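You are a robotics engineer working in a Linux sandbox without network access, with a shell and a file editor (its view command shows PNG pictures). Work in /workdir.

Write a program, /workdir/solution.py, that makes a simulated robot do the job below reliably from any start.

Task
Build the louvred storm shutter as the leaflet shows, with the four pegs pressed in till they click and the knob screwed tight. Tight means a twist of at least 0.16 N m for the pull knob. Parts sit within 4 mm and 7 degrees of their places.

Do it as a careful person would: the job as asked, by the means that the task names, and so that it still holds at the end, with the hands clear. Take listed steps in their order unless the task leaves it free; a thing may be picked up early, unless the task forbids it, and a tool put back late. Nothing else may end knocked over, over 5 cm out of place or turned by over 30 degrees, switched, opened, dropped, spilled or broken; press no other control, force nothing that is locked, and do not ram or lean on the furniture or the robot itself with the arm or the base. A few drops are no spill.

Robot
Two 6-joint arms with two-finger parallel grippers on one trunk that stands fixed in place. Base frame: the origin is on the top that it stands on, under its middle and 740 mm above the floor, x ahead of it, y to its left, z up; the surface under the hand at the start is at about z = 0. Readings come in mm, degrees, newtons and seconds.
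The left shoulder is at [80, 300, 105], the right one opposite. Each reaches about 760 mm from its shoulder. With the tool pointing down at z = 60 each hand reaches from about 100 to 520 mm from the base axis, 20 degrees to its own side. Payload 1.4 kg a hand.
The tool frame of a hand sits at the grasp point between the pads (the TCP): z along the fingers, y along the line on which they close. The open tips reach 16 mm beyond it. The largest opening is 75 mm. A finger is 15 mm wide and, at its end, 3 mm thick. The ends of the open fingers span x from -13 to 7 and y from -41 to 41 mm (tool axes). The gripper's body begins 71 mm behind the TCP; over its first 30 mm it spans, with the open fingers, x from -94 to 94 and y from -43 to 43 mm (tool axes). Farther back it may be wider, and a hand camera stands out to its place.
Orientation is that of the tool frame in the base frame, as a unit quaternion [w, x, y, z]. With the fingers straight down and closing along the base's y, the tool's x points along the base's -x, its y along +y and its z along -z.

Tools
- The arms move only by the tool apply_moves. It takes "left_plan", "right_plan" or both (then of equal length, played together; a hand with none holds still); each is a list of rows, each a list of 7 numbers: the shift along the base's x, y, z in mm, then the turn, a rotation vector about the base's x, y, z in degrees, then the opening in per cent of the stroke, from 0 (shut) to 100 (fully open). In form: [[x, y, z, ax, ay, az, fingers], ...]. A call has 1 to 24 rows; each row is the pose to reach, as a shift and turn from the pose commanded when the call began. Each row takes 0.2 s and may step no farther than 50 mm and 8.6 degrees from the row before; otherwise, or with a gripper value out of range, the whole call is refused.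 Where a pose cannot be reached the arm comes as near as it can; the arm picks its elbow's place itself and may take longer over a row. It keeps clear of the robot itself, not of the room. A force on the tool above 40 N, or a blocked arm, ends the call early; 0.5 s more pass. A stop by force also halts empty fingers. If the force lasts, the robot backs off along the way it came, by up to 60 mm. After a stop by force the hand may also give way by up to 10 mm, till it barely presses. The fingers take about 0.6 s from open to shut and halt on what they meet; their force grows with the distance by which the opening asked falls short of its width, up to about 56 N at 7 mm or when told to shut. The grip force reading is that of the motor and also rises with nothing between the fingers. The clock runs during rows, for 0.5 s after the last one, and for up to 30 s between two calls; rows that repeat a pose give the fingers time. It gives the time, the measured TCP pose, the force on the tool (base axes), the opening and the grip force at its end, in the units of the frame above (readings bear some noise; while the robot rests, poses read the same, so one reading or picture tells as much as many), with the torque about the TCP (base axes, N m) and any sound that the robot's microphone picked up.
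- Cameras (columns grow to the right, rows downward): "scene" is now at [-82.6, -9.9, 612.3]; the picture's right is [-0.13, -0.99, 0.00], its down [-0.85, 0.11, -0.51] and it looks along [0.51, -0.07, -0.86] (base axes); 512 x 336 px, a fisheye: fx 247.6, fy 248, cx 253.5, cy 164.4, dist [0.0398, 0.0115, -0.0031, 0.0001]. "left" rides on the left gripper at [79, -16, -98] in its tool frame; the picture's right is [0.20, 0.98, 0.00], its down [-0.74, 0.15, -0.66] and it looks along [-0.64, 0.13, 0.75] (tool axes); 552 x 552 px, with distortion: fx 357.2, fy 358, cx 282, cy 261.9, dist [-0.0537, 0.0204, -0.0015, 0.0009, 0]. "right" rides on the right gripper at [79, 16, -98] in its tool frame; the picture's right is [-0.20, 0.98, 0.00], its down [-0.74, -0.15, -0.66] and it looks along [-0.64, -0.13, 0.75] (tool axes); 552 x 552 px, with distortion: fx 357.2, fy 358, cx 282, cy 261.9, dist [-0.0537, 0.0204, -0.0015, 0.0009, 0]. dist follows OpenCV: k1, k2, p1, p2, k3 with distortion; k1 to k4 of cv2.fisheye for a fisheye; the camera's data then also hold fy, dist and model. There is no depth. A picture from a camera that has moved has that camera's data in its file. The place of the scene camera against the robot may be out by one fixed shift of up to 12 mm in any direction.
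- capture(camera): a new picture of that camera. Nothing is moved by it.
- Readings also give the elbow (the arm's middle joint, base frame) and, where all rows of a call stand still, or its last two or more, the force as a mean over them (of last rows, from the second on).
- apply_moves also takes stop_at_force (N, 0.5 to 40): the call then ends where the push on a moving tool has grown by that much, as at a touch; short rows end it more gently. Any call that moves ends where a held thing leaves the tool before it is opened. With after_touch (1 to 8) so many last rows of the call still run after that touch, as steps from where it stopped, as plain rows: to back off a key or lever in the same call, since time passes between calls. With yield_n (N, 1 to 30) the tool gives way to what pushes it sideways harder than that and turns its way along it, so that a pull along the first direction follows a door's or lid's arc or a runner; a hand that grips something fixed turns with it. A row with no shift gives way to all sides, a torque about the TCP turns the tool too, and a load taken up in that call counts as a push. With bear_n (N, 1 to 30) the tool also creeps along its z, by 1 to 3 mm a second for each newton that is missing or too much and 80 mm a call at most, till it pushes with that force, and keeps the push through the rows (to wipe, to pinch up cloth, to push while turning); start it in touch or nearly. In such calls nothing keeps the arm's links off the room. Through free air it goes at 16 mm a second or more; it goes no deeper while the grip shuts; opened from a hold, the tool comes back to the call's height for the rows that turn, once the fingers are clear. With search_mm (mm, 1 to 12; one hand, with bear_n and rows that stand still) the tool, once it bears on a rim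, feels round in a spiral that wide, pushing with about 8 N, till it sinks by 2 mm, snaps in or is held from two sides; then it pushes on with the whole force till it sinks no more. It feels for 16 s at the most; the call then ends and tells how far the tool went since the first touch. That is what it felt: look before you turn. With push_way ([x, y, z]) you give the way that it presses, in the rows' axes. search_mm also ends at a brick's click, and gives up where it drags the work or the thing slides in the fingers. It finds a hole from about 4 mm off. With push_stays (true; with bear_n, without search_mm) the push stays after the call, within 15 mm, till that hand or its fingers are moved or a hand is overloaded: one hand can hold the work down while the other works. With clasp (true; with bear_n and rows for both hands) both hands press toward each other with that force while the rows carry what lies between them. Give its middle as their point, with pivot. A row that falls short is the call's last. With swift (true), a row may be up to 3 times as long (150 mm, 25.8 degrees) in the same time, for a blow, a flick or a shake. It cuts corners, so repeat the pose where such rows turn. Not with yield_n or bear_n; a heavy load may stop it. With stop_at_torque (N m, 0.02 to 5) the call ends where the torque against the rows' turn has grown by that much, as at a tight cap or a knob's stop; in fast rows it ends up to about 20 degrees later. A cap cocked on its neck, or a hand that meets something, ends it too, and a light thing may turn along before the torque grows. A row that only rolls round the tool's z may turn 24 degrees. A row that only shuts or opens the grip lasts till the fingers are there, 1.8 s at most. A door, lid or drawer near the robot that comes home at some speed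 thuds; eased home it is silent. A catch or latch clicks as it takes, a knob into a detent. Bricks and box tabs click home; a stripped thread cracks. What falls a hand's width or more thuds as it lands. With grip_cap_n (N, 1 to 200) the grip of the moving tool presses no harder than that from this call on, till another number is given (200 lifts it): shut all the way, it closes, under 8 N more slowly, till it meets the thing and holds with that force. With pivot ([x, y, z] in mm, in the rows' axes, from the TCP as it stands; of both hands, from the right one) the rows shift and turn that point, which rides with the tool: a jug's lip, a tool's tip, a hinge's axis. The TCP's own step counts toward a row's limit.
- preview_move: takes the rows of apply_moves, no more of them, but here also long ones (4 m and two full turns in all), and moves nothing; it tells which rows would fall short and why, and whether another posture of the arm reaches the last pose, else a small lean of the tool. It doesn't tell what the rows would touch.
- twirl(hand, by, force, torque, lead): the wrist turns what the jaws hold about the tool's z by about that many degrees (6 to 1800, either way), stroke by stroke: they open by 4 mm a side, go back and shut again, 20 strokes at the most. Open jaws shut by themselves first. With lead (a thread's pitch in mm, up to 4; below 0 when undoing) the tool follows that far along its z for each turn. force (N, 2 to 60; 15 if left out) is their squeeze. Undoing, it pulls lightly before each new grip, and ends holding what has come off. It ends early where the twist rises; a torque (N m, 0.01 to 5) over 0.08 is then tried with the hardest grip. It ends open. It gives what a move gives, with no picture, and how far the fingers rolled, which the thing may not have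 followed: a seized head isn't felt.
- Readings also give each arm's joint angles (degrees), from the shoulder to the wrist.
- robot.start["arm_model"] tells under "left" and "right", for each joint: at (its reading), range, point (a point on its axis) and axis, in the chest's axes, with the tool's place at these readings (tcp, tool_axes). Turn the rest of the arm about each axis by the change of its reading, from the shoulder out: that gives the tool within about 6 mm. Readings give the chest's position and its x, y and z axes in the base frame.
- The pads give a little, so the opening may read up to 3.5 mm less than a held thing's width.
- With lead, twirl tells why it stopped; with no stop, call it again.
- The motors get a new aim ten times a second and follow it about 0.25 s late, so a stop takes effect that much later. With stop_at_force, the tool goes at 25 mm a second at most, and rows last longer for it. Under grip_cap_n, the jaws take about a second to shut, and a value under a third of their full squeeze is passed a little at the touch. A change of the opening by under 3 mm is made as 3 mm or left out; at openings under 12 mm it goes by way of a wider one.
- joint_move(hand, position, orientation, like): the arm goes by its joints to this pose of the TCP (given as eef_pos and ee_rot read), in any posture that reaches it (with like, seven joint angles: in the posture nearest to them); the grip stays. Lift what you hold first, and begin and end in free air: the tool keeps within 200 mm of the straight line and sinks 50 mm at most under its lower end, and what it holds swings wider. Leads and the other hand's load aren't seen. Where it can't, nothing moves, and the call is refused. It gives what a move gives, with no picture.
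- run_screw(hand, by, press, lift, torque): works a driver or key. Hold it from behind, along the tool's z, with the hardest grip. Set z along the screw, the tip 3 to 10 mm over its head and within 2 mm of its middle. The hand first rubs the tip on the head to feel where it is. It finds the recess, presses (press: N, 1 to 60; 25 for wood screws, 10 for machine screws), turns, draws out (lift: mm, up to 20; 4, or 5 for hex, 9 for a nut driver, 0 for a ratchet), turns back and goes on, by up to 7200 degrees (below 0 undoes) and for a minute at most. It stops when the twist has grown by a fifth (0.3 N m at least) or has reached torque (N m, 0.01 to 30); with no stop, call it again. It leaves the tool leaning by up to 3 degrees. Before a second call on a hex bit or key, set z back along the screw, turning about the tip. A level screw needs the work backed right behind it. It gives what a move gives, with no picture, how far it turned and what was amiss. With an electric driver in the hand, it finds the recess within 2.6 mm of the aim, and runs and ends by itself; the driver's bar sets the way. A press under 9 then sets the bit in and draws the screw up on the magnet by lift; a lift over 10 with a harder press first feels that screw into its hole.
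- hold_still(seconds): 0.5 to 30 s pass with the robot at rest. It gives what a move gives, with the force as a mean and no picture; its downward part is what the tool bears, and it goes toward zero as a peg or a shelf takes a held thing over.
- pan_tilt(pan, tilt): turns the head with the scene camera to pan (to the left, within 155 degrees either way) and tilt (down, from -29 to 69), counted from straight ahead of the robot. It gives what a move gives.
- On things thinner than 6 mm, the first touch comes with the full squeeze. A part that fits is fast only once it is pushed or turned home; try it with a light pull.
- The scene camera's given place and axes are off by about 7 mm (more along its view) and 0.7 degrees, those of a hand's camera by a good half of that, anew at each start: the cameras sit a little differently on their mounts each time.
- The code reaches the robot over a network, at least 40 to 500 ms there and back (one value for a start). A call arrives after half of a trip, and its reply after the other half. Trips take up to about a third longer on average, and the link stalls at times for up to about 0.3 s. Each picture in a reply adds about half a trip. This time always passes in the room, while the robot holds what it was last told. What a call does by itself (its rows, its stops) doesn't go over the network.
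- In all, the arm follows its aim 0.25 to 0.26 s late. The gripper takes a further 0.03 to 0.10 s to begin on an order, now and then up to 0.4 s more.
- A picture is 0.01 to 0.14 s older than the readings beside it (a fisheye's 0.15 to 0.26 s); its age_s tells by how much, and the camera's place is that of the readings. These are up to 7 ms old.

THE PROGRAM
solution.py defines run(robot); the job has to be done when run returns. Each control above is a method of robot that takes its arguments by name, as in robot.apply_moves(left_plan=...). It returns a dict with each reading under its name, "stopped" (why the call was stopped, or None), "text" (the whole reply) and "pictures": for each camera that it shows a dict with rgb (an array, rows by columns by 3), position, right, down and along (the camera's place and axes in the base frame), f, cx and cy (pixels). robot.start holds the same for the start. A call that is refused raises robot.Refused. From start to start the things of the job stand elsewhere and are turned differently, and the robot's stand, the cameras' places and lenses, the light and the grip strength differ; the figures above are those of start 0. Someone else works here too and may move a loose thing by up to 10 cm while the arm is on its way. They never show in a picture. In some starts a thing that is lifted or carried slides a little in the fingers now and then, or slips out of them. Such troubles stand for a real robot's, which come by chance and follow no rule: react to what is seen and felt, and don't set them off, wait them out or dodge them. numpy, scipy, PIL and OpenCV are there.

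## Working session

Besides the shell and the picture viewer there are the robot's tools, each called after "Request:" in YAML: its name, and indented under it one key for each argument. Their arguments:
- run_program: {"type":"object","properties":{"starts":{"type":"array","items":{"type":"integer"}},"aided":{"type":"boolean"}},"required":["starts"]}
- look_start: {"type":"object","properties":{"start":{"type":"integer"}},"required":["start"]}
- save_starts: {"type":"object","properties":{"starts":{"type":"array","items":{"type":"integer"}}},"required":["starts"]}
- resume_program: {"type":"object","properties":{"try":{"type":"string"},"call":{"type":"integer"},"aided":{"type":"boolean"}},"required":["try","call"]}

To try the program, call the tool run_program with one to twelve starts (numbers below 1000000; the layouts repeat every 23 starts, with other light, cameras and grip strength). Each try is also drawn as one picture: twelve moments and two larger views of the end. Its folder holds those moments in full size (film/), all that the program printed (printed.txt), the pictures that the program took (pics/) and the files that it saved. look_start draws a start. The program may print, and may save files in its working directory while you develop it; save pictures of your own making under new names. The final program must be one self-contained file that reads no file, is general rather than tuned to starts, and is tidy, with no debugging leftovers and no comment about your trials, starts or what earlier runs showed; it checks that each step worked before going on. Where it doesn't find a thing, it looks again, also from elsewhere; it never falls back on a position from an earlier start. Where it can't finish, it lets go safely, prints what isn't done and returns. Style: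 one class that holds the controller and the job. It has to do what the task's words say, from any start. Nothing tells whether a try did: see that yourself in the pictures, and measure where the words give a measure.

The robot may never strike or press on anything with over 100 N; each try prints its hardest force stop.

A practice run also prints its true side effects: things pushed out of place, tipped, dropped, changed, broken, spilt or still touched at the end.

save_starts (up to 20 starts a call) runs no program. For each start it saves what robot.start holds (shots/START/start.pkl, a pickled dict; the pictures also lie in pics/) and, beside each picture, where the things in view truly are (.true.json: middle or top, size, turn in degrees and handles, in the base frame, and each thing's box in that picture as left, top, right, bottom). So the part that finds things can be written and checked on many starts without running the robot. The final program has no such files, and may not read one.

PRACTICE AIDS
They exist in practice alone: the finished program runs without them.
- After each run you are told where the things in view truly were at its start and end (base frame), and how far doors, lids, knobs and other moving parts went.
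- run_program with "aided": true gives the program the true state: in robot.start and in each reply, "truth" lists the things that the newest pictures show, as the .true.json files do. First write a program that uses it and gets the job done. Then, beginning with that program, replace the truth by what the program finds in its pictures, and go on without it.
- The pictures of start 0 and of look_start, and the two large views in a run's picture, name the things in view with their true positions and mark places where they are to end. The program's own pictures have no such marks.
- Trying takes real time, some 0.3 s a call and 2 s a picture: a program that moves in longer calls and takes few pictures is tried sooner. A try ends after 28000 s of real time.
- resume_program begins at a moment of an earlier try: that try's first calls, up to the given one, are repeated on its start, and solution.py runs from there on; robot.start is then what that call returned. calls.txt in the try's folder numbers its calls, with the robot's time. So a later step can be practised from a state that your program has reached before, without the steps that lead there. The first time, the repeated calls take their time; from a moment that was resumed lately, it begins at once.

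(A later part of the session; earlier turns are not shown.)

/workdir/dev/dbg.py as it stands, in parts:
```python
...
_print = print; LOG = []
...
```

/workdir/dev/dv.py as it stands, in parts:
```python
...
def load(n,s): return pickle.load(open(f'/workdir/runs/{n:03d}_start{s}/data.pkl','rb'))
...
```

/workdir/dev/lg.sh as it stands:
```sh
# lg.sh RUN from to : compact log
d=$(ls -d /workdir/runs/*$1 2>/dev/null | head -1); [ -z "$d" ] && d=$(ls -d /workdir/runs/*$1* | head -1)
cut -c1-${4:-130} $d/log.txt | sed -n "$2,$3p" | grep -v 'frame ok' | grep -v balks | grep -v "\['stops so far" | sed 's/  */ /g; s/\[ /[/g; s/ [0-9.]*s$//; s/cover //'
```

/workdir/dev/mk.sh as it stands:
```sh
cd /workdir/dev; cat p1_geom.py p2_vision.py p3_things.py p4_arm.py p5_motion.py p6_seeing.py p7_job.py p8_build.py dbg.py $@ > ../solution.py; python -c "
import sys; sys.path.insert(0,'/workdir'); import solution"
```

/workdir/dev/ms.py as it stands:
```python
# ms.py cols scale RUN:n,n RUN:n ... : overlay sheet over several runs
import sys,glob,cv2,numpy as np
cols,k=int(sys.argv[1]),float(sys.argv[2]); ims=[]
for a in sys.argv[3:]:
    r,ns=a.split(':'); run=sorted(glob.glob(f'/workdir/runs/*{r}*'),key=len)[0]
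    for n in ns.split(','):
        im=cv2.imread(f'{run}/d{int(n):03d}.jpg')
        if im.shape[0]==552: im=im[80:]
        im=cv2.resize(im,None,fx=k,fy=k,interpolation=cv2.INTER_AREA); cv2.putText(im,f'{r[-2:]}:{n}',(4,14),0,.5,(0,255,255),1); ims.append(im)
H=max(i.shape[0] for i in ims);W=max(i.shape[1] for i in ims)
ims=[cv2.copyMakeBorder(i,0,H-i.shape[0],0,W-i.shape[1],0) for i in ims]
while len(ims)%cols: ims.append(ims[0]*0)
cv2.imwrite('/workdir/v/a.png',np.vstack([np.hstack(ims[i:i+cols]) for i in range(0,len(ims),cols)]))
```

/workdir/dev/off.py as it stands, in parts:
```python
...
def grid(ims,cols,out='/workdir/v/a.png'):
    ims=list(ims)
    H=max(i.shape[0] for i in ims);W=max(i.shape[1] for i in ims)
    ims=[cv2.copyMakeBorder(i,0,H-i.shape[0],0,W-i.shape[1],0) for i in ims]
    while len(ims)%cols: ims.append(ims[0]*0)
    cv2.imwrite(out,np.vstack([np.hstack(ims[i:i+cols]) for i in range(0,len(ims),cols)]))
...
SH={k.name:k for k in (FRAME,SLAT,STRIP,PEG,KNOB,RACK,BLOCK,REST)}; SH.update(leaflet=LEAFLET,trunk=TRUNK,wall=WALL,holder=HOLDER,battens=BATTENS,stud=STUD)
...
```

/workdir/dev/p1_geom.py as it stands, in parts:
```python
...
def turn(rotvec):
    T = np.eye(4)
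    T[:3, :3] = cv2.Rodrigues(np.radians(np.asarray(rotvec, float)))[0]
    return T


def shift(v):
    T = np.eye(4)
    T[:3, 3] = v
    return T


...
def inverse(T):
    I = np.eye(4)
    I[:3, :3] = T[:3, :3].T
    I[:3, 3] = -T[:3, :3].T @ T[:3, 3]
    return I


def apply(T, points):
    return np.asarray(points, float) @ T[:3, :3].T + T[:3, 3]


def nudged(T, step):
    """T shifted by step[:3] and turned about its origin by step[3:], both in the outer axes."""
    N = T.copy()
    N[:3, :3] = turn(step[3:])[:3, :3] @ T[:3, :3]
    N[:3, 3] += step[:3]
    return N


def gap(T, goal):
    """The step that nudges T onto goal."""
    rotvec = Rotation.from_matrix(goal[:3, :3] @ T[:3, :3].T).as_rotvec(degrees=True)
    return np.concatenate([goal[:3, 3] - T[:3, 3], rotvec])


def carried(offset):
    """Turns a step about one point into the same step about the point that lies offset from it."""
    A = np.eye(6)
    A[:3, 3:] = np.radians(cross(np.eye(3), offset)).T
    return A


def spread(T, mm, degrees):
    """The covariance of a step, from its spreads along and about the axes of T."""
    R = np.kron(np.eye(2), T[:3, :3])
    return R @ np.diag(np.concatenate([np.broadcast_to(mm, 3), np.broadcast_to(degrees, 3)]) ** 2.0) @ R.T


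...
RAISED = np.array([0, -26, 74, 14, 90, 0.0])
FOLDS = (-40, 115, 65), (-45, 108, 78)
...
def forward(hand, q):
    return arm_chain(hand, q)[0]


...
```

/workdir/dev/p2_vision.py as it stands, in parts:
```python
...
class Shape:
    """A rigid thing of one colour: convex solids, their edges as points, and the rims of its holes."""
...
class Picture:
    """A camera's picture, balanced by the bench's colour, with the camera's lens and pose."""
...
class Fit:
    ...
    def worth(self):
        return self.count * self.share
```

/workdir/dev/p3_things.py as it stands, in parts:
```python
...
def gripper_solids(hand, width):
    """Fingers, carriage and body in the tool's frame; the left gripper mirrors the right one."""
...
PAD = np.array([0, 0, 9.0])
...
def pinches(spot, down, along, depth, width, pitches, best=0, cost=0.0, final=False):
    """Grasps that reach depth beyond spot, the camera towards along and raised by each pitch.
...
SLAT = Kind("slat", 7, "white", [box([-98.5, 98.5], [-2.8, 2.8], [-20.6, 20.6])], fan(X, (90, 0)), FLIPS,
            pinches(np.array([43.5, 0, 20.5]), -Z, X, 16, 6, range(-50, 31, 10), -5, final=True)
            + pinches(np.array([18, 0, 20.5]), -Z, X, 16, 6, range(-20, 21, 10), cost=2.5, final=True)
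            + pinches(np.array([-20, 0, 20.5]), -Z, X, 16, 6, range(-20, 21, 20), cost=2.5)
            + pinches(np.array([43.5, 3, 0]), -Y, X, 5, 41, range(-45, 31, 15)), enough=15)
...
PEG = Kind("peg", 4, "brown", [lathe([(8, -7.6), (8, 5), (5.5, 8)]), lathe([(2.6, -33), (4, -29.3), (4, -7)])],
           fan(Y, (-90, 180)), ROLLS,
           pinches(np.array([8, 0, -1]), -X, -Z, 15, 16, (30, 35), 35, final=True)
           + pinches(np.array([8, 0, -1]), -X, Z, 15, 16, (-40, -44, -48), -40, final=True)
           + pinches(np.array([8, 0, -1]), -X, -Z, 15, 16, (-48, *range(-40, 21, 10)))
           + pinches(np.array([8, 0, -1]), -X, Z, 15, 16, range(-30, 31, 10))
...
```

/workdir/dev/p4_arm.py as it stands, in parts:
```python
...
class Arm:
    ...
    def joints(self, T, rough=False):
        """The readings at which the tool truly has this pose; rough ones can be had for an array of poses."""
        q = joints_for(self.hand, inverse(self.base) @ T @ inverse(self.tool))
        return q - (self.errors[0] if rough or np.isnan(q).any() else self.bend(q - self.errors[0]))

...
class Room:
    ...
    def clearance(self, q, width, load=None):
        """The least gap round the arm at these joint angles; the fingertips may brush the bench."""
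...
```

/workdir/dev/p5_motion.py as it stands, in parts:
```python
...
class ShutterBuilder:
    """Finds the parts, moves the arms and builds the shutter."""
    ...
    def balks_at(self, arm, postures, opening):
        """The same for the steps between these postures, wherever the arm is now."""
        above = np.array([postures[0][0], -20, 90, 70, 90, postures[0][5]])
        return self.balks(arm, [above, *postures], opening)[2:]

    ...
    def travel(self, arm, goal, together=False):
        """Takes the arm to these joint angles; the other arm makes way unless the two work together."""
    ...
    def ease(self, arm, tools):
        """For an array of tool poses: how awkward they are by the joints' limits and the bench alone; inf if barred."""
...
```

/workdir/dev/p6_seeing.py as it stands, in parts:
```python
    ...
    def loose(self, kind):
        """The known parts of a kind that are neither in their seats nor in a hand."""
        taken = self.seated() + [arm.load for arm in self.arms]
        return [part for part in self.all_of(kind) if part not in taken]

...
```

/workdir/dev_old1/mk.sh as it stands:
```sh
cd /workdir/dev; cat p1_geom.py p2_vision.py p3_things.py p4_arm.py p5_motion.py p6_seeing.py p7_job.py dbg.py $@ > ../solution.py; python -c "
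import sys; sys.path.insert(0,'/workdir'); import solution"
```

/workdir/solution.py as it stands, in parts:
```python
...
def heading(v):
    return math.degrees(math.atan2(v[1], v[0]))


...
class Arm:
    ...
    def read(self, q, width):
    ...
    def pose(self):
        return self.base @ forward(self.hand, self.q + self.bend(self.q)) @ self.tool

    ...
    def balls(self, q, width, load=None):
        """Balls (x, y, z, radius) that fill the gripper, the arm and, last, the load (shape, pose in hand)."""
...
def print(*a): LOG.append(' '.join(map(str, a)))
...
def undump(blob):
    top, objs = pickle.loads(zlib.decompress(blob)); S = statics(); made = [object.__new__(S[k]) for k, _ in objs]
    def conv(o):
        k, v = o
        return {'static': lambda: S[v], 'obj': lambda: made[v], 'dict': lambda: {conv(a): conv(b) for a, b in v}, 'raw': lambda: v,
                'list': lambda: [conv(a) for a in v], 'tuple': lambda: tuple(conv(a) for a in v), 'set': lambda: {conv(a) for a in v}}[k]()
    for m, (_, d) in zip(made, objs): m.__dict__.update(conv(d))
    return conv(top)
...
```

```bash
cd /workdir/dev; cat > x23.py <<'EOF'
class Dev(Dev):
    def build(s):
        seat = next(x for x in s.seats if not x.done); L, R = s.arms
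        part = s.loose(PEG)[0] if s.loose(PEG) else None
        real = s.robot.robot.preview_move; last = {}
        def table(tag):
            _print(tag, R.q.round(), L.q.round())
            for arm in s.arms:
                room = s.room(arm, [part])
                for pitch, along in ((26,-1),(30,-1),(35,-1),(39,-1),(-36,1),(-40,1),(-44,1),(-48,1)):
                    g = pinches(np.array([8, 0, -1]), -X, along * Z, 15, 16, (pitch,))[0]
                    out = []
                    for roll in range(0, 360, 5):
                        T = seat.pose @ turn(Z * roll) @ g.pose
                        tools = np.array([T, shift(45 * Z) @ T])
                        if s.ease(arm, tools).max() == math.inf: continue
                        qs = arm.joints(tools, rough=True)
                        cl = min(room.clearance(q, 22) for q in qs)
                        if cl < -2: out.append(f'{roll}c'); continue
                        b = ShutterBuilder.balks_at(s, arm, [qs[-1], *qs], 22)
                        out.append(f'{roll}' + ('b' if b.any() else '+'))
                    if out: _print(' ', arm.hand[0], pitch, ' '.join(out))
        table('now')
        for az in (0, -70, 35):
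            for fold in (FOLDS[0], RAISED[1:4]):
                try: s.travel(R, np.array([az, *fold, 90, 0.0]), together=True)
                except Setback as e: _print(e); continue
                table(f'az{az}')
EOF
sh mk.sh ck_.py x23.py
```

```text
(no output)
```

Request:
resume_program:
  try: "048_start107"
  call: 916

```text
start 107: the program ran to its end; ended at 1167 s after 167 calls; force stops 0; side effects: none; picture: runs/049_start107/film.png
truly, at the start (base frame, mm): louvre slat middle [284.0, 224.0, 29.0], turned -110.0 degrees; louvre slat middle [274.0, 195.0, 29.0], turned -110.0 degrees; louvre slat middle [263.0, 166.0, 29.0], turned -110.0 degrees; louvre slat middle [252.0, 137.0, 29.0], turned -110.0 degrees; louvre slat middle [241.0, 108.0, 29.0], turned -110.0 degrees; louvre slat middle [231.0, 79.0, 29.0], turned -110.0 degrees; louvre slat middle [220.0, 50.0, 29.0], turned -110.0 degrees; cover strip middle [143.0, -438.0, 17.0], turned 4.0 degrees; cover strip middle [288.0, -512.0, 20.0], turned 0.0 degrees; shutter peg middle [93.0, -503.0, 8.0], turned -123.0 degrees; shutter peg middle [523.0, -481.0, 8.0], turned 16.0 degrees; shutter peg middle [191.0, -700.0, 8.0], turned 175.0 degrees; shutter peg middle [439.0, -434.0, 8.0], turned 29.0 degrees; leaflet middle [538.0, -179.0, 133.0], turned -91.0 degrees; shutter frame middle [263.0, -210.0, 30.0], turned -90.0 degrees; slat holder middle [252.0, 137.0, 11.0], turned -110.0 degrees
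truly, at the end (base frame, mm): louvre slat middle [263.0, -312.0, 23.0], turned -90.0 degrees; louvre slat middle [261.0, -278.0, 23.0], turned -90.0 degrees; louvre slat middle [261.0, -244.0, 23.0], turned -90.0 degrees; louvre slat middle [262.0, -210.0, 23.0], turned -90.0 degrees; louvre slat middle [262.0, -176.0, 23.0], turned 90.0 degrees; louvre slat middle [264.0, -142.0, 23.0], turned 90.0 degrees; louvre slat middle [263.0, -108.0, 23.0], turned -90.0 degrees; cover strip middle [178.0, -209.0, 48.0], turned -89.0 degrees; cover strip middle [352.0, -211.0, 48.0], turned 90.0 degrees; shutter peg middle [523.0, -481.0, 8.0], turned 16.0 degrees; shutter peg middle [175.0, -73.0, 48.0], turned -18.0 degrees; shutter peg middle [351.0, -346.0, 48.0], turned -118.0 degrees; pull knob middle [454.0, -574.0, 14.0], turned -50.0 degrees
now [ 64.  -5. 111.  64.  84. -24.] [  0. -27.  75.  15.  89.  -1.]
  l 26 60c 65c 70c 75c 80c 85c 90c 95c 100c 105b 110b 115b 120b 125c 130c 135c 140c
  l 30 65b 70b 75c 80c 85c 90c 95c 100c 105b 110b 115b 120b 125c 130c 135c
  l 35 75b 80c 85c 90c 95b 100b 105b 110b 115b 120b 125c
  l 39 90b 95b 100b 105b 110b
az0 [ -0. -40. 115.  65.  90.  -0.] [  0. -27.  75.  15.  89.  -1.]
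  l 26 60c 65c 70c 75c 80c 85c 90c 95c 100c 105b 110b 115b 120b 125c 130c 135c 140c
  l 30 65b 70b 75c 80c 85c 90c 95c 100c 105b 110b 115b 120b 125c 130c 135c
  l 35 75b 80c 85c 90c 95b 100b 105b 110b 115b 120b 125c
  l 39 90b 95b 100b 105b 110b
az0 [  0. -26.  74.  14.  90.   2.] [  0. -27.  75.  15.  89.  -1.]
  l 26 60c 65c 70c 75c 80c 85c 90c 95c 100c 105b 110b 115b 120b 125c 130c 135c 140c
  l 30 65+ 70+ 75c 80c 85c 90c 95c 100c 105b 110b 115b 120b 125c 130c 135c
  l 35 75+ 80c 85c 90c 95+ 100b 105b 110b 115b 120b 125c
  l 39 90+ 95+ 100b 105b 110b
az-70 [-70. -40. 115.  65.  90.  -1.] [  0. -27.  75.  15.  89.  -1.]
  l 26 60c 65c 70c 75c 80c 85c 90c 95c 100c 105b 110b 115b 120b 125c 130c 135c 140c
  l 30 65+ 70+ 75c 80c 85c 90c 95c 100c 105b 110b 115b 120b 125c 130c 135c
  l 35 75+ 80c 85c 90c 95+ 100b 105b 110b 115b 120b 125c
  l 39 90+ 95+ 100b 105b 110b
az-70 [-70. -26.  74.  14.  91.   0.] [  0. -27.  75.  15.  89.  -1.]
  l 26 60c 65c 70c 75c 80c 85c 90c 95c 100c 105b 110b 115b 120b 125c 130c 135c 140c
  l 30 65+ 70+ 75c 80c 85c 90c 95c 100c 105b 110b 115b 120b 125c 130c 135c
  l 35 75+ 80c 85c 90c 95+ 100+ 105b 110b 115b 120b 125c
  l 39 90+ 95+ 100b 105b 110b
az35 [ 35. -40. 115.  65.  89.  -0.] [  0. -27.  75.  15.  89.  -1.]
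  l 26 60c 65c 70c 75c 80c 85c 90c 95c 100c 105b 110b 115b 120b 125c 130c 135c 140c
  l 30 65b 70b 75c 80c 85c 90c 95c 100c 105b 110b 115b 120b 125c 130c 135c
  l 35 75b 80c 85c 90c 95b 100b 105b 110b 115b 120b 125c
  l 39 90b 95b 100b 105b 110b
az35 [ 35. -26.  74.  14.  91.   1.] [  0. -27.  75.  15.  89.  -1.]
  l 26 60c 65c 70c 75c 80c 85c 90c 95c 100c 105b 110b 115b 120b 125c 130c 135c 140c
  l 30 65+ 70+ 75c 80c 85c 90c 95c 100c 105b 110b 115b 120b 125c 130c 135c
  l 35 75+ 80c 85c 90c 95+ 100+ 105b 110b 115b 120b 125c
  l 39 90+ 95+ 100+ 105+ 110b
END t 1164.8
```

```bash
cd /workdir/dev; cat > x23.py <<'EOF'
class Dev(Dev):
    def build(s):
        seat = next(x for x in s.seats if not x.done); L, R = s.arms
        real = s.robot.robot; last = {}
        class Spy:
            Refused = real.Refused
            def __getattr__(_, n):
                def call(**k):
                    r = getattr(real, n)(**k); last['k'] = k; last['t'] = r['text']; last['r'] = r; return r
                return call
        s.robot = Spy()
        g = PEG.grasps[1]
        for roll in (75, 110):
            T = seat.pose @ turn(Z * roll) @ g.pose
            qs = L.joints(np.array([T, shift(45 * Z) @ T]), rough=True)
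            b = ShutterBuilder.balks_at(s, L, [qs[-1], *qs], 22)
            _print(roll, b, last['t'][:500], list(last['r']))
            rows = last['k']['left_plan']
            away = np.array([-70, *FOLDS[0], 90, 0.0])
            path = [R.q + (away - R.q) * min((n + 1) / 5, 1) for n in range(len(rows))]
            other = [[*gap(R.aim, forward('right', q)).tolist(), 50.0] for q in path]
            _print('   both:', real.preview_move(left_plan=rows, right_plan=other)['text'][:600])
EOF
sh mk.sh ck_.py x23.py
```

```text
(no output)
```

Request:
resume_program:
  try: "048_start107"
  call: 916

```text
start 107: the program ran to its end; ended at 1118 s after 4 calls; force stops 0; side effects: none; picture: runs/050_start107/film.png
truly, at the start (base frame, mm): louvre slat middle [284.0, 224.0, 29.0], turned -110.0 degrees; louvre slat middle [274.0, 195.0, 29.0], turned -110.0 degrees; louvre slat middle [263.0, 166.0, 29.0], turned -110.0 degrees; louvre slat middle [252.0, 137.0, 29.0], turned -110.0 degrees; louvre slat middle [241.0, 108.0, 29.0], turned -110.0 degrees; louvre slat middle [231.0, 79.0, 29.0], turned -110.0 degrees; louvre slat middle [220.0, 50.0, 29.0], turned -110.0 degrees; cover strip middle [143.0, -438.0, 17.0], turned 4.0 degrees; cover strip middle [288.0, -512.0, 20.0], turned 0.0 degrees; shutter peg middle [93.0, -503.0, 8.0], turned -123.0 degrees; shutter peg middle [523.0, -481.0, 8.0], turned 16.0 degrees; shutter peg middle [191.0, -700.0, 8.0], turned 175.0 degrees; shutter peg middle [439.0, -434.0, 8.0], turned 29.0 degrees; leaflet middle [538.0, -179.0, 133.0], turned -91.0 degrees; shutter frame middle [263.0, -210.0, 30.0], turned -90.0 degrees; slat holder middle [252.0, 137.0, 11.0], turned -110.0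 degrees
truly, at the end (base frame, mm): louvre slat middle [263.0, -312.0, 23.0], turned -90.0 degrees; louvre slat middle [261.0, -278.0, 23.0], turned -90.0 degrees; louvre slat middle [261.0, -244.0, 23.0], turned -90.0 degrees; louvre slat middle [262.0, -210.0, 23.0], turned -90.0 degrees; louvre slat middle [262.0, -176.0, 23.0], turned 90.0 degrees; louvre slat middle [264.0, -142.0, 23.0], turned 90.0 degrees; louvre slat middle [263.0, -108.0, 23.0], turned -90.0 degrees; cover strip middle [178.0, -209.0, 48.0], turned -89.0 degrees; cover strip middle [352.0, -211.0, 48.0], turned 90.0 degrees; shutter peg middle [175.0, -73.0, 48.0], turned -18.0 degrees; shutter frame middle [263.0, -210.0, 30.0], turned -90.0 degrees; slat holder middle [252.0, 137.0, 11.0], turned -110.0 degrees; leaflet middle [538.0, -179.0, 133.0], turned -91.0 degrees; bead rest middle [288.0, -485.0, 7.0], turned -90.0 degrees
75 [ True  True] left hand would fall short: row 7, 8, 9, 10, 11, 12, 13, 14, 15, 16, 17, 18, 19, 20, 21, 22, 23, 24 (row 7: the arm would meet the other arm; short by 32.0 mm and 3.0 degrees; no clear posture reaches the last pose from here) ['stopped', 'text', 'left hand would fall short', 'pictures']
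   both: every row is in reach
110 [ True  True] left hand would fall short: row 5, 6, 7, 8, 9, 10, 11, 12, 13, 14, 15, 16, 17, 18, 19, 20, 21, 22, 23, 24 (row 5: the arm would meet the other arm; short by 58.0 mm and 12.0 degrees; no clear posture reaches the last pose from here) ['stopped', 'text', 'left hand would fall short', 'pictures']
   both: left hand would fall short: row 9, 10, 11, 12, 13, 14, 15, 16, 17, 18, 19, 20, 21, 22, 23, 24 (row 9: the arm would meet the other arm; short by 60.0 mm and 2.0 degrees; no clear posture reaches the last pose from here)
END t 1117.2
```

```bash
cd /workdir/dev; grep -n "survey\|peg block\|rest " ../runs/048_start115/log.txt | sed 's/  */ /g; s/\.0//g' | cut -c1-230 | head -12; python - <<'EOF'
import sys,glob; sys.path.insert(0,'/workdir')
import solution as S, numpy as np
f=sorted(glob.glob('/workdir/runs/048_start115/ck_*_peg2.bin'))[0]
st=S.undump(open(f,'rb').read())
for t in st['things']:
    if t.shape in (S.BLOCK,S.REST,S.FRAME): print(t.shape.name,t.pose[:3,3].round(),round(S.heading(t.pose[:3,0])),t.sure,round(float(t.score),2))
R=st['arms'][1]; q=np.array([-16.6,9.3,129.,0.6,99.7,7.9]); b=R.balls(q,34)
print(b[S.TOOL_BALLS-15:S.TOOL_BALLS][np.argsort(b[S.TOOL_BALLS-15:S.TOOL_BALLS,2]-b[S.TOOL_BALLS-15:S.TOOL_BALLS,3])[:3]].round())
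EOF
```

```text
1: survey [('?', [560, -56]), ('frame', [320, -56]), ('cover strip', [338, -292]), ('cover strip', [350, -346]), ('peg', [32, -150]), ('peg', [162, -520]), ('peg', [496, -152]), ('peg', [492, -392]), ('knob', [554, -326]), ('rack 
250: survey [('?', [560, -56]), ('frame', [320, -56]), ('cover strip', [338, -292]), ('cover strip', [350, -346]), ('peg', [32, -150]), ('peg', [162, -520]), ('peg', [496, -152]), ('peg', [492, -392]), ('knob', [554, -326]), ('peg
256: #92 r peg block ok n127 0.63/0.8 x7 d [-0.1 -2. 1. -0.2 -0.1 -1. ] 0.2s
344: survey [('?', [560, -56]), ('frame', [320, -56]), ('peg', [32, -150]), ('peg', [162, -520]), ('peg', [496, -152]), ('knob', [554, -326]), ('peg', [492, -390]), ('cover strip', [408, -55]), ('cover strip', [233, -58]), ('peg b
1350: survey [('?', [560, -56]), ('frame', [320, -56]), ('knob', [554, -326]), ('cover strip', [409, -56]), ('cover strip', [231, -57]), ('peg', [408, 81]), ('peg', [232, -193]), ('peg', [410, -192]), ('peg', [230, 80]), ('peg blo
frame [320. -56.  -0.] 0 False 0.71
peg block [ 301. -442.    0.] 0 True 0.91
rest [ 304. -308.    0.] 0 False 0.71
[[ 330. -352.   38.   19.]
 [ 347. -369.   68.   11.]
 [ 412. -384.   94.   17.]]
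```

```bash
cd /workdir/dev; python ms.py 4 0.5 048_start115:151,152,153,155; sed -n 737,748p ../runs/048_start115/log.txt | cut -c1-120
```

```text
peg 2 t1459 call1159
   #156 r frame ok n115 0.82/0.8 x1 d [-0.8 -0.2 -0.4  0.   0.2 -0.1] 0.1s
   #156 r cover strip ok n97 1.00/1.0 x1 d [-0.2 -0.   0.2  0.  -0.   0.1] 0.0s
  offset [-1.09  0.04 -0.  ]
  look_at [ 452. -437.    8.] peg
   #157 r frame NO n28 0.47/0.1 x1 d [ 0.4 -0.   0.2 -0.  -0.1 -0. ] 0.0s
   #157 r peg ok n82 0.92/1.0 x1 d [-1.6 -0.1 -0.2 -0.1  8.4 -0.2] 0.1s
  forget peg [ 452. -437.    8.]
   #157 r peg ok n78 0.88/0.9 x1 d [-0.4 -0.8 -0.3 -4.1  2.7  4. ] 0.0s
  plan @[ 510. -487.]>R2>@[ 410. -192.] t1472 0.3s
   #158 r peg ok n54 0.81/0.9 x3 d [ 0.4 -0.6 -0.4  1.6 -1.3 -0.2] 0.2s
   #159 r peg ok n41 0.79/0.8 x3 d [ 0.1 -0.6  0.3  0.1  0.1  0.3] 0.1s
```

View /workdir/v/a.png

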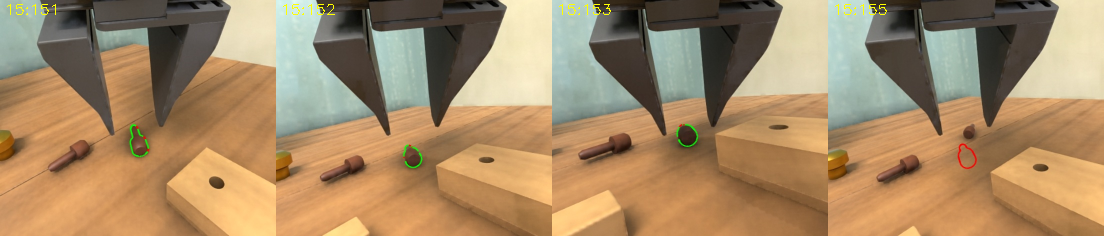

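```bash
cd /workdir/dev; sh lg.sh 048_start114 60 82 100; echo -----; sh lg.sh 048_start126 240 285 100; echo ...; sh lg.sh 048_start126 378 460 100 | grep -v '#' | head -42
```

```text
 #23 l slat ok n217 0.95/1.0 x1 d [-0.8 -1.1 -1.2 -0.1 -0.3 -0. ]
 plan @[395. 282.]>L3>R6>@[312. -22.] t199
 #24 l slat ok n220 0.94/0.9 x1 d [0.5 1.4 0.9 0.2 0.3 0.1]
 #25 l slat ok n203 0.94/0.9 x1 d [0.1 -0.6 0.2 -0.2 -0.1 -0.2]
 #26 l slat* ok n89 0.99/1.0 x1 d [0. 0.1 1.1 0.2 -0.4 -0.1]
 plan @[394. 283.]>Lh>R6>@[312. -22.] t213
 #27 l slat* NO n25 0.28/0.4 x5 d [-0.5 0.2 0.3 -0.3 -0.1 -0.3]
 #27 l slat* NO n44 0.45/0.7 x17 d [-3.3 0.8 -5.8 12.3 5.2 -5.4]
 #27 l slat* NO n26 0.29/0.4 x5 d [-0.5 0.1 0.3 -0.3 -0.1 -0.3]
 #27 l slat* NO n46 0.46/0.7 x17 d [-3.6 0.6 -5.7 11.9 5.3 -6.3]
 #28 r slat NO n28 0.39/0.2 x9 d [-0.1 0.2 -0.6 0.1 -0.3 -0.1]
SETBACK neither hand's camera makes out the slat
slat 3 t236 call133
 plan @[398. 91.]>Lh>R6>@[312. -22.] t236
 #29 l slat* NO n24 0.27/0.3 x5 d [-0.2 0.1 0.1 0.1 -0. 0.1]
 #29 l slat* NO n40 0.38/0.3 x56 d [3. -3.1 -0.5 -4.3 -0.7 -3.6]
 #29 l slat* NO n24 0.27/0.3 x5 d [-0.3 0.2 0.1 0.1 -0. 0.2]
 #29 l slat* NO n42 0.41/0.7 x17 d [-4.8 -1.1 -5.5 11. 5.6 -9.8]
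 #30 r slat NO n19 0.29/0.1 x5 d [-0.5 -0. -1.1 0.3 -0.3 -0.2]
SETBACK neither hand's camera makes out the slat
slat 3 t261 call146
 plan @[397. 91.]>Lh>R6>@[312. -22.] t261
 #31 l slat* NO n25 0.28/0.3 x5 d [-0.4 -0.1 0.2 0.1 -0.1 0.1]
-----
 lowered [0.58 0.53 2.1 -1.08 -0.55 0.38]
 lowered [1.19 -1.57 6.56 0.3 -0.58 0.17]
 lowered [-0.79 -2.01 5.31 -0.45 -0.36 0.04]
 #80 r strip* NO n86 0.93/0.4 x45 d [-0. -15.3 -0. -0.4 0.1 -0. ]
 #80 r strip* ok n79 0.77/0.2 x56 d [0.1 0.4 -0.9 -0.3 -0.6 0. ]
 now [-1.18 -4.03 4.58 -1.45 -0.95 -0.01] [49.9 42.46]
 lowered [-1.05 4.08 -6.29 -0.08 0.94 0.55]
 #81 r strip* ok n76 0.74/0.2 x45 d [0.1 -0.1 0.2 0.1 -0.1 -0. ]
 miss 6.5 [1.11 0.96 6.03 -0.09 -0.92 -0.47]
 #82 r strip* NO n83 0.91/0.4 x45 d [0.3 -15.4 -1.6 0.1 -0.2 -0. ]
 #82 r strip* ok n79 0.75/0.2 x56 d [0.2 -0.1 -0.2 0.5 -1.6 -0. ]
 miss 2.3 [0.45 -0.98 0.02 -0.51 1.61 -0.2 ]
 lowered [-0.63 0.91 1.7 -0.17 0.06 -0.25]
 lowered [1.43 3.52 1.65 -0.12 -0.5 -0.1 ]
 lowered [1.37 2.43 5.95 1.03 -0.37 -0.21]
 lowered [-0.42 0.94 4.69 0.24 -0.23 -0.2 ]
 #83 r strip* ok n56 0.75/0.1 x45 d [-0.1 -0.1 -0.3 -0.2 -0. 0. ]
 now [-0.72 -1.03 5.02 -0.59 -0.26 -0.2 ] [48.14 45.1 ]
 lowered [0.71 3.03 -2.64 -0.12 -0.05 0.23]
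 #84 r strip* NO n65 0.97/0.4 x45 d [0.1 -15.2 -0.4 0.2 0. -0.1]
 #84 r strip* NO n85 0.90/0.2 x56 d [0.2 -15.2 -0.9 -0.4 0.4 -0.2]
 #84 r strip* ok n57 0.70/0.1 x45 d [0.1 0.2 0.5 0.2 0. -0. ]
 miss 3.4 [-1.52 1.56 1.58 -0.09 0.23 -0.3 ]
 #85 r strip* NO n67 0.99/0.4 x45 d [-0.1 -15.5 -0.9 0.1 0. 0. ]
 #85 r strip* NO n85 0.98/0.4 x56 d [-0.2 -15.5 -0.9 -0.4 1.3 -0. ]
 #85 r strip* ok n58 0.71/0.2 x45 d [-0. 0.1 -0. 0.1 0. -0. ]
 miss 2.3 [1.36 0.01 0.73 -0.1 -0.23 0.27]
 lowered [1.02 -1.8 2.44 -0.92 -0.02 0.14]
 lowered [0.93 0.89 2.01 -0.89 -0.33 0.4 ]
 lowered [1.39 -1.38 4.75 0.04 -0.39 0.19]
 lowered [-0.37 -2.85 3.56 -0.75 -0.26 0.19]
 #86 r strip* NO n69 0.99/0.4 x45 d [0.1 -15.6 0.5 0.2 0. -0.1]
 #86 r strip* NO n86 0.95/0.4 x56 d [-0.1 -15.7 0.7 -0.6 2.8 -0.3]
 #86 r strip* ok n55 0.74/0.0 x45 d [0.1 0.1 0.3 0.3 0. -0.1]
 now [-0.87 -4.57 4.19 -1.14 -0.2 0.16] [48.72 42.85]
 lowered [-0.44 2.61 -3.36 -0.33 0.31 0.28]
SETBACK the strip does not go down between the rails
strip 1 t908 call403
 plan @[352. -317.]>Rh>@[355. -319.] t908
...
SETBACK the strip does not go down between the rails
 forget strip [235. 125. 14.]
strip 1 t1144 call486
slat 1 t1144 call486
 seated [-0.01 -0.52 -0.77 1.34 -0.02 -0.09]
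slat 2 t1153 call490
 seated [0.06 0.09 0.09 1.69 0.01 -0.11]
slat 3 t1157 call493
 seated [0.03 0.06 0.13 1.7 0.16 -0.05]
slat 4 t1170 call497
 seated [0.13 -0.01 -0.12 1.54 0.12 -0.09]
slat 5 t1182 call501
 seated [0.1 -0.42 -0.84 1.64 0.09 0. ]
slat 6 t1186 call504
 seated [-0.06 -0.16 -0.17 1.78 0.23 -0.07]
slat 7 t1198 call508
 seated [0.07 -0.26 -0.24 1.11 -0.04 0.03]
 look_at [235. 125. 10.] None
 look_at [251. 152. 12.] strip
 forget strip [251. 152. 12.]
 look_at [223. 115. 9.] strip
 forget strip [223. 115. 9.]
 plan @[225. 116.]>R2>@[355. -319.] t1254
 plan @[220. 109.]>Rh>@[355. -319.] t1281
 miss 21.1 [-0.58 -2.62 -20.75 0.03 0.03 -0.42]
 miss 1.5 [0.54 1.18 0.02 0.08 -0. 0.13]
 lowered [0.24 0.39 -0.12 0.06 -0.17 -0.23]
 lowered [-2.63 -2.36 -0.58 0.06 0.17 -0.41]
 lowered [-0.57 -0.52 2.24 -0.9 -0.03 0.05]
 lowered [-1.54 0.17 1.17 -0.24 -0.15 -0.08]
 now [-1.74 1.65 1.57 0.49 -0.28 -0.15] [44.42 41.91]
 seated [1.26 2.02 0.21 0.06 -0.05 0.17]
strip 2 t1319 call556
 plan @[554. -702.]>R33>@[128. -728.]>R3>@[177. -319.] t1319
 plan @[532. -690.]>Rh>@[122. -720.]>R3>@[177. -319.] t1360
```

```bash
cd /workdir/dev; python ms.py 4 0.5 048_start114:26,27,28,36 048_start126:80,83,85,86; cat off.py | head -30; sh lg.sh 048_start114 96 120 100 | cut -c1-90
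```

```text
# offline harness: loads the dev parts
import pickle,glob,json,os,sys,time
for f in ('p1_geom','p2_vision','p3_things','p4_arm'): pass
exec(''.join(open(f'/workdir/dev/{f}.py').read() for f in ('p1_geom','p2_vision','p3_things','p4_arm','p5_motion','p6_seeing','p7_job','p8_build')))
np.set_printoptions(precision=2,suppress=True,linewidth=170)
class FakeRobot:
    Refused=KeyError
    def __init__(s,q): s.start={h+'_joint angles':np.insert(q,2,0) for h in HANDS}; s.start.update({h+'_width':75. for h in HANDS}); s.start['text']=''
def grid(ims,cols,out='/workdir/v/a.png'):
    ims=list(ims)
    H=max(i.shape[0] for i in ims);W=max(i.shape[1] for i in ims)
    ims=[cv2.copyMakeBorder(i,0,H-i.shape[0],0,W-i.shape[1],0) for i in ims]
    while len(ims)%cols: ims.append(ims[0]*0)
    cv2.imwrite(out,np.vstack([np.hstack(ims[i:i+cols]) for i in range(0,len(ims),cols)]))
def mapimage(b,pics,k=.6):
    best=np.ones(MAP.shape[:2]); im=np.zeros(MAP.shape,np.float32)
    for p in pics:
        px=p.project(MAP+12*Z); off=np.abs(2*px/(p.size-1)-1).max(-1); u=off<best; best[u]=off[u]; im[u]=p.sample(p.rgb,px)[u]
    im=np.clip(im[...,::-1]*1.3,0,255).astype(np.uint8)
    for t in b.things:
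        if t.shape in (TRUNK,FRAME): continue
        for so in t.shape.solids[:1 if t.shape is LEAFLET else 9]:
            P=(apply(t.pose,so)[:,1::-1]-MAP[0,0,1::-1])/CELL
            cv2.polylines(im,[cv2.convexHull((P*8).astype(np.int32))],True,(0,255,0) if t.shape is not PEG else (255,255,0),1,cv2.LINE_AA,3)
    c=int((b.frame.pose[1,3]+1100)/2); im=im[:,max(c-390,0):c+300]
    return cv2.resize(im[::-1,::-1],None,fx=k,fy=k,interpolation=cv2.INTER_AREA)

SH={k.name:k for k in (FRAME,SLAT,STRIP,PEG,KNOB,RACK,BLOCK,REST)}; SH.update(leaflet=LEAFLET,trunk=TRUNK,wall=WALL,holder=HOLDER,battens=BATTENS,stud=STUD)
def layout(n):
    b=ShutterBuilder(FakeRobot(RAISED)); L=pickle.load(open(f'/workdir/dev/lay{n}.pkl','rb')); b.bench=L[-1][1]
slat 3 t309 call172
 plan @[397. 91.]>Lh>R6>@[312. -22.] t309
 #35 l slat* NO n26 0.29/0.3 x5 d [-0.4 -0.8 0.3 -0.1 -0. -0.2]
 #35 l slat* NO n44 0.42/0.7 x17 d [-5.5 -2.1 -5.1 10.3 5.5 -10.8]
 #35 l slat* NO n24 0.27/0.3 x5 d [-0.4 -0.9 0.3 -0.1 -0.1 -0.2]
 #35 l slat* NO n44 0.43/0.7 x17 d [-5.5 -1.9 -5.1 10.4 5.6 -10.7]
 #36 r slat NO n21 0.48/0.2 x9 d [-2.1 -0.2 1.8 -0.1 -0.1 0.1]
 #37 r slat ok n29 0.71/0.2 x7 d [0.8 -0.2 0.5 -0.2 -0.1 0.1]
SETBACK something is in the way of the right hand
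slat 3 t338 call188
 plan @[402. 96.]>Lh>R6>@[312. -22.] t338
 #38 l slat* NO n60 0.64/0.6 x5 d [0.2 -1.4 0.2 -0.3 -0.2 -0.1]
 #38 l slat* ok n104 0.87/0.9 x1 d [-1.1 -16.7 -0.4 -1.9 0.3 -6.9]
 #39 r slat ok n188 0.90/0.7 x1 d [0.1 0. -0.1 -1.5 0.2 0.9]
 #40 r slat ok n173 0.86/0.7 x1 d [0.7 -0.1 1.3 0. -0. 0. ]
 #41 r slat* ok n59 0.91/0.1 x5 d [0.4 0.1 -0.3 -0.2 -0.2 -0.7]
 plan @[398. 75.]>Rh>@[312. -22.] t370
 #42 r slat* ok n55 0.86/0.4 x5 d [-0.6 0.1 -0.1 0.2 0.1 -0. ]
 miss 6.4 [4. 4.42 -0.06 0.43 -0.81 0.05]
 #43 r slat* ok n55 0.85/0.2 x5 d [-1. 0. -0. 0. -0. -0.]
 miss 1.4 [1.26 -0.3 0.2 -0.02 -0.18 0.05]
 lowered [0.75 0.55 1.04 0.14 -0.36 0.14]
 lowered [2.99 0.48 -1.65 -0.34 -0.28 0.08]
```

View /workdir/v/a.png

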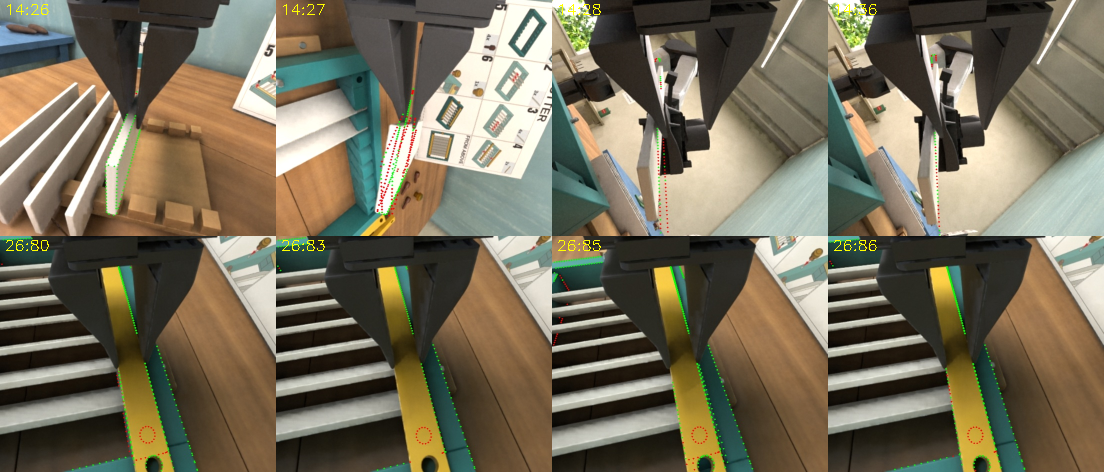

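```bash
cd /workdir/dev; cat > t_slid.py <<'EOF'
from off import *
import sys
tot=0
for d in sorted(glob.glob('/workdir/runs/04[58]_*'))[int(sys.argv[1])::2]:
    st=pickle.load(open(d+'/store.pkl','rb'))
    for e in st:
        ms=[m for m in e['meas'] if m['name'] in ('slat','cover strip')]
        if not ms or e['width']>22 or abs((inverse(e['tool'])@ms[0]['guess'])[1,3])>3: continue
        m=ms[0]; sh=SH[m['name']]
        if sh is SLAT and e['width']>7: continue
        p=Picture(e['data'],m['cam'],e['balance']); others=[(Shape('dark',gripper_solids(e['hand'],round(e['width'])),2.0),m['cam']@inverse(e['pose'])@e['tool'])]
        fit=p.fit(sh,m['guess'],m['doubt'],others,9)
        if not(fit.ends<.6 and fit.share>.3): continue
        tot+=1
        along=np.append(fit.pose[:3,0],np.zeros(3)); slack=np.outer(along,along)*625; old=new=fit
        for mm in sorted(range(-57,58,3) if fit.amiss>4 else (-18,-9,9,18),key=abs):
            t=p.fit(sh,m['guess'],m['doubt']+slack,others,5.9,nudged(fit.pose,along*mm))
            a=t.ends>max(fit.ends+.2,.65) and t.share>.8
            b=t.share>max(.88,fit.share+.12) and t.amiss<=1 and t.ends>max(fit.ends+.1,.3)
            if a and t.worth()>old.worth(): old=t
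            if (a or b) and t.worth()>new.worth(): new=t
            if old.ends>.8: break
        s=lambda f:round(float(gap(fit.pose,f.pose)@along),1)
        if abs(s(new)-s(old))>2: print(d[-12:],e['n'],m['name'][-5:],f'base {fit.count} {fit.share:.2f}/{fit.ends:.1f} old',s(old),'new',s(new),f'{new.count} {new.share:.2f}/{new.ends:.1f}',flush=True)
print('cases',tot)
EOF
(timeout 560 python t_slid.py 0 > o0.txt 2>&1 & timeout 560 python t_slid.py 1 > o1.txt 2>&1; wait); cat o0.txt o1.txt | cut -c1-100 | head -60
```

```text
045_start101 52 slat base 65 0.88/0.2 old 0.0 new -7.3 75 1.00/0.5
045_start101 53 slat base 64 0.86/0.2 old 0.0 new -7.0 71 0.99/0.4
045_start101 55 slat base 64 0.85/0.2 old 0.0 new -7.1 73 0.99/0.4
045_start101 86 slat base 61 0.82/0.2 old 0.0 new -7.6 72 0.97/0.5
cases 139
048_start126 77 strip base 58 0.60/0.0 old 0.0 new 20.0 72 0.95/0.4
048_start126 78 strip base 70 0.68/0.1 old 0.0 new 15.2 81 0.89/0.4
048_start126 79 strip base 70 0.68/0.1 old 0.0 new 15.2 86 0.92/0.4
048_start126 80 strip base 75 0.73/0.2 old 0.0 new 15.2 87 0.94/0.4
048_start126 81 strip base 76 0.74/0.2 old 0.0 new 15.5 83 0.91/0.4
048_start126 82 strip base 73 0.71/0.2 old 0.0 new 15.6 83 0.91/0.4
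048_start126 83 strip base 58 0.71/0.2 old 0.0 new 15.5 69 0.99/0.4
048_start126 84 strip base 57 0.70/0.1 old 0.0 new 15.5 65 0.97/0.4
048_start126 85 strip base 57 0.70/0.1 old 0.0 new 15.6 67 0.99/0.4
048_start126 86 strip base 57 0.70/0.1 old 0.0 new 15.3 69 0.99/0.4
048_start126 87 strip base 57 0.71/0.1 old 0.0 new 15.3 71 0.99/0.4
048_start126 88 strip base 56 0.75/0.0 old 0.0 new 15.6 69 0.97/0.4
048_start126 89 strip base 57 0.70/0.1 old 0.0 new 15.5 68 0.97/0.4
048_start126 90 strip base 57 0.70/0.1 old 0.0 new 15.5 68 0.99/0.4
048_start126 91 strip base 79 0.76/0.1 old 0.0 new 15.6 93 1.00/0.4
048_start126 92 strip base 79 0.76/0.1 old 0.0 new 15.9 93 1.00/0.4
048_start126 93 strip base 80 0.73/0.1 old 0.0 new 15.7 93 0.99/0.4
048_start126 94 strip base 81 0.73/0.1 old 0.0 new 15.8 93 1.00/0.4
048_start126 95 strip base 85 0.75/0.2 old 0.0 new 15.3 97 1.00/0.4
048_start126 96 strip base 79 0.69/0.2 old 0.0 new 14.8 89 0.91/0.4
048_start126 97 strip base 84 0.73/0.2 old 0.0 new 14.4 93 0.95/0.4
048_start126 98 strip base 88 0.76/0.2 old 0.0 new 14.0 94 0.96/0.4
048_start126 99 strip base 88 0.76/0.2 old 0.0 new 14.3 98 0.99/0.4
048_start126 100 strip base 87 0.75/0.2 old 0.0 new 14.6 95 0.96/0.4
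048_start126 101 strip base 87 0.74/0.2 old 0.0 new 14.5 95 0.96/0.4
048_start126 102 strip base 87 0.74/0.2 old 0.0 new 14.5 97 0.98/0.4
048_start126 103 strip base 87 0.74/0.2 old 0.0 new 14.5 94 0.95/0.4
048_start126 104 strip base 83 0.70/0.1 old 0.0 new 14.3 94 0.94/0.4
cases 139
```

```bash
cd /workdir/dev; python ms.py 4 0.5 045_start101:51,52,55,86; grep -n "#5[0-7] \|#8[4-8] \| now\| seated" ../runs/045_start101/log.txt | awk -F: '$1>120 && $1<260' | grep -v frame | sed 's/  */ /g' | cut -c1-80 | head -24
```

```text
121: now [ -4.06 -19.32 36.79 2.36 2.01 -0.11] [43.19 38.03]
123: #53 r slat* ok n62 0.84/0.1 x40 d [-0.1 0.2 -0.3 -0.1 0. 0. ] 1.2s
126: #54 r slat* ok n54 0.73/0.3 x44 d [-0.1 0.3 -0.4 -0.1 0.2 0.1] 1.0s
133: #55 r slat* ok n64 0.86/0.2 x40 d [ 0.1 -0.1 0.1 0.3 0.3 0.3] 1.1s
135: now [ -3.57 -18.24 36.2 2.48 2.43 0.06] [42.78 36.15]
137: #56 r slat* ok n63 0.84/0.2 x40 d [-0. 0.2 -0.3 -0.1 0.1 -0. ] 1.0s
140: #57 r slat* NO n68 0.88/0.3 x44 d [-2.3 0.4 -0.5 -0.1 0.3 0.3] 0.9s
141: #57 r slat* ok n55 0.76/0.4 x21 d [-7.1 1.1 -1.4 -0.2 0.2 0.1] 0.8s
153: now [ 1.05 -21.69 24.76 0.36 0.09 -0.05] [32.97 32.84]
157: seated [-0.01 -0.02 0.67 1.5 0.19 -0.12]
181: now [ -4.26 -20.35 36.65 2.47 2.26 -0.31] [43.86 38.47]
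198: now [ 0.04 -19.67 23.85 0.22 0.04 0.14] [31.13 30.69]
202: seated [-0. -0.27 0.81 1.07 0.18 -0.07]
217: #84 r slat* NO n53 0.73/0.2 x44 d [-8.2 0.9 -0.9 0.2 0.1 0. ] 1.4s
218: #84 r slat* NO n54 0.74/0.2 x21 d [-8.2 1.3 -1.5 0.3 0.1 0.1] 1.0s
219: #84 r slat* ok n49 0.70/0.2 x44 d [ 0.1 0.3 -0.3 0.1 -0. -0.1] 1.2s
226: #85 r slat* ok n64 0.93/0.4 x5 d [-0.7 -0.2 0.3 0.4 0.3 0.3] 0.1s
228: now [ -5.13 -19.6 36.29 2.73 2.85 -0.76] [43.43 37.41]
230: #86 r slat* ok n61 0.82/0.2 x40 d [-0.1 0.1 -0.3 -0.1 -0. -0.1] 1.3s
233: #87 r slat* NO n55 0.75/0.2 x44 d [-7.6 0.7 -0.9 -0.2 0.1 0. ] 1.1s
234: #87 r slat* ok n55 0.76/0.2 x21 d [-7.6 1. -1.3 -0.2 0.1 0.1] 1.0s
237: #88 r slat* ok n59 0.79/0.5 x9 d [ 0. 0.1 -0.1 -0.1 0.1 0. ] 0.3s
246: now [ 0.97 -21.01 26.36 0.43 0.15 0.15] [34.06 33.34]
250: seated [-0.19 -0.29 0.73 1.09 -0.17 -0.07]
```

View /workdir/v/a.png

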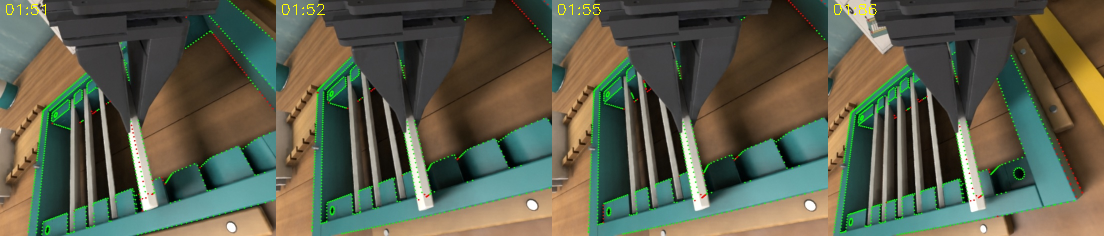

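```bash
cd /workdir/dev; cat > t_sw.py <<'EOF'
from off import *
st=pickle.load(open('/workdir/runs/048_start114/store.pkl','rb'))
ims=[]
for e in st:
    if e['n'] not in (26,27,29,35,38): continue
    m=e['meas'][0]; T=e['tool']; p=Picture(e['data'],m['cam'],e['balance']); others=[(Shape('dark',gripper_solids(e['hand'],round(e['width'])),2.0),T)]
    lever=carried(m['guess'][:3,3]-apply(T,PAD)); res=[]
    for sw in range(-90,91,6):
        g=T@shift(PAD)@turn(Y*sw)@shift(-PAD)@inverse(T)@m['guess']
        lever=carried(g[:3,3]-apply(T,PAD))
        f=p.fit(SLAT,g,lever@spread(T,[6,.3,6],[2,5,.4])@lever.T,others,20)
        res.append((round(f.worth()),sw,int(f.count),round(f.share,2),round(f.ends,1),gap(np.eye(4),inverse(T@shift(PAD))@f.pose@inverse(m['guess'])@T@shift(PAD)).round().tolist()))
    print(e['n'],e['width'],sorted(res)[::-1][:2])
    im=e['data']['rgb'][::-1,::-1,::-1]; ims.append(im[200:,130:400])
grid(ims,5)
EOF
python t_sw.py; grep "^t2[12]" ../runs/048_start114/moves.txt | tail -7 | cut -c1-150
```

```text
26 5.0 [(89, 0, 89, np.float64(1.0), np.float64(1.0), [-0.0, 0.0, -1.0, -0.0, -1.0, 0.0]), (89, -6, 89, np.float64(1.0), np.float64(1.0), [-0.0, 0.0, -1.0, -0.0, -1.0, 0.0])]
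27 4.6 [(112, 30, 113, np.float64(0.99), np.float64(1.0), [6.0, -0.0, 12.0, -0.0, 34.0, -0.0]), (27, 24, 59, np.float64(0.46), np.float64(0.8), [3.0, -0.0, 7.0, -0.0, 25.0, -0.0])]
29 4.6 [(117, 30, 128, np.float64(0.91), np.float64(0.9), [5.0, -0.0, 12.0, 0.0, 31.0, 0.0]), (38, 36, 58, np.float64(0.65), np.float64(0.8), [3.0, -0.0, 9.0, -0.0, 37.0, -0.0])]
35 4.6 [(116, 30, 117, np.float64(0.99), np.float64(1.0), [6.0, 0.0, 12.0, -1.0, 32.0, 0.0]), (39, 36, 59, np.float64(0.66), np.float64(0.8), [3.0, -0.0, 9.0, -0.0, 37.0, -0.0])]
38 4.6 [(87, 6, 102, np.float64(0.85), np.float64(0.9), [3.0, -0.0, 8.0, -1.0, 9.0, 0.0]), (84, 12, 101, np.float64(0.83), np.float64(0.8), [3.0, -0.0, 7.0, -1.0, 11.0, -0.0])]
t210.5 l rows4 q[ 11.9  -1.7 122.6  39.2 102.   35.6] lead[-0.1 -0.1 -0.1 -0.1 -0.2  0. ] p[352.1 262.8  50. ] F[-0.5, -0.7, -0.2] w5.1 
t212.7 l rows8 q[ 11.7  -4.2 111.4  53.1 101.9  35.2] lead[-0.2 -1.1 -1.5  1.4 -0.1 -0.4] p[351.5 263.4 107.4] F[-0.2, -1.1, -3.9] w5.0 
t216.7 r rows14 q[  0.2 -40.3 115.3  64.7  90.1   0. ] lead[-0.6 -0.4 -1.6  1.9 -1.3 -0.9] p[ 251.2 -290.7  212.5] F[1.0, 3.3, -4.1] w13.9 
t222.1 l rows23 q[  6.9  -1.7 144.9 -31.5  28.2  94.5] lead[-0.4  1.1  0.9 -2.3 -1.7  1. ] p[355.3 108.9 160.1] F[0.6, -0.3, 3.3] w4.6 
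t223.5 l rows4 q[  7.   -1.7 145.  -31.8  28.2  94.6] lead[-0.1 -0.2 -0.3  0.3  0.  -0.1] p[354.9 108.4 160.2] F[0.5, -0.7, -0.4] w4.6 
```

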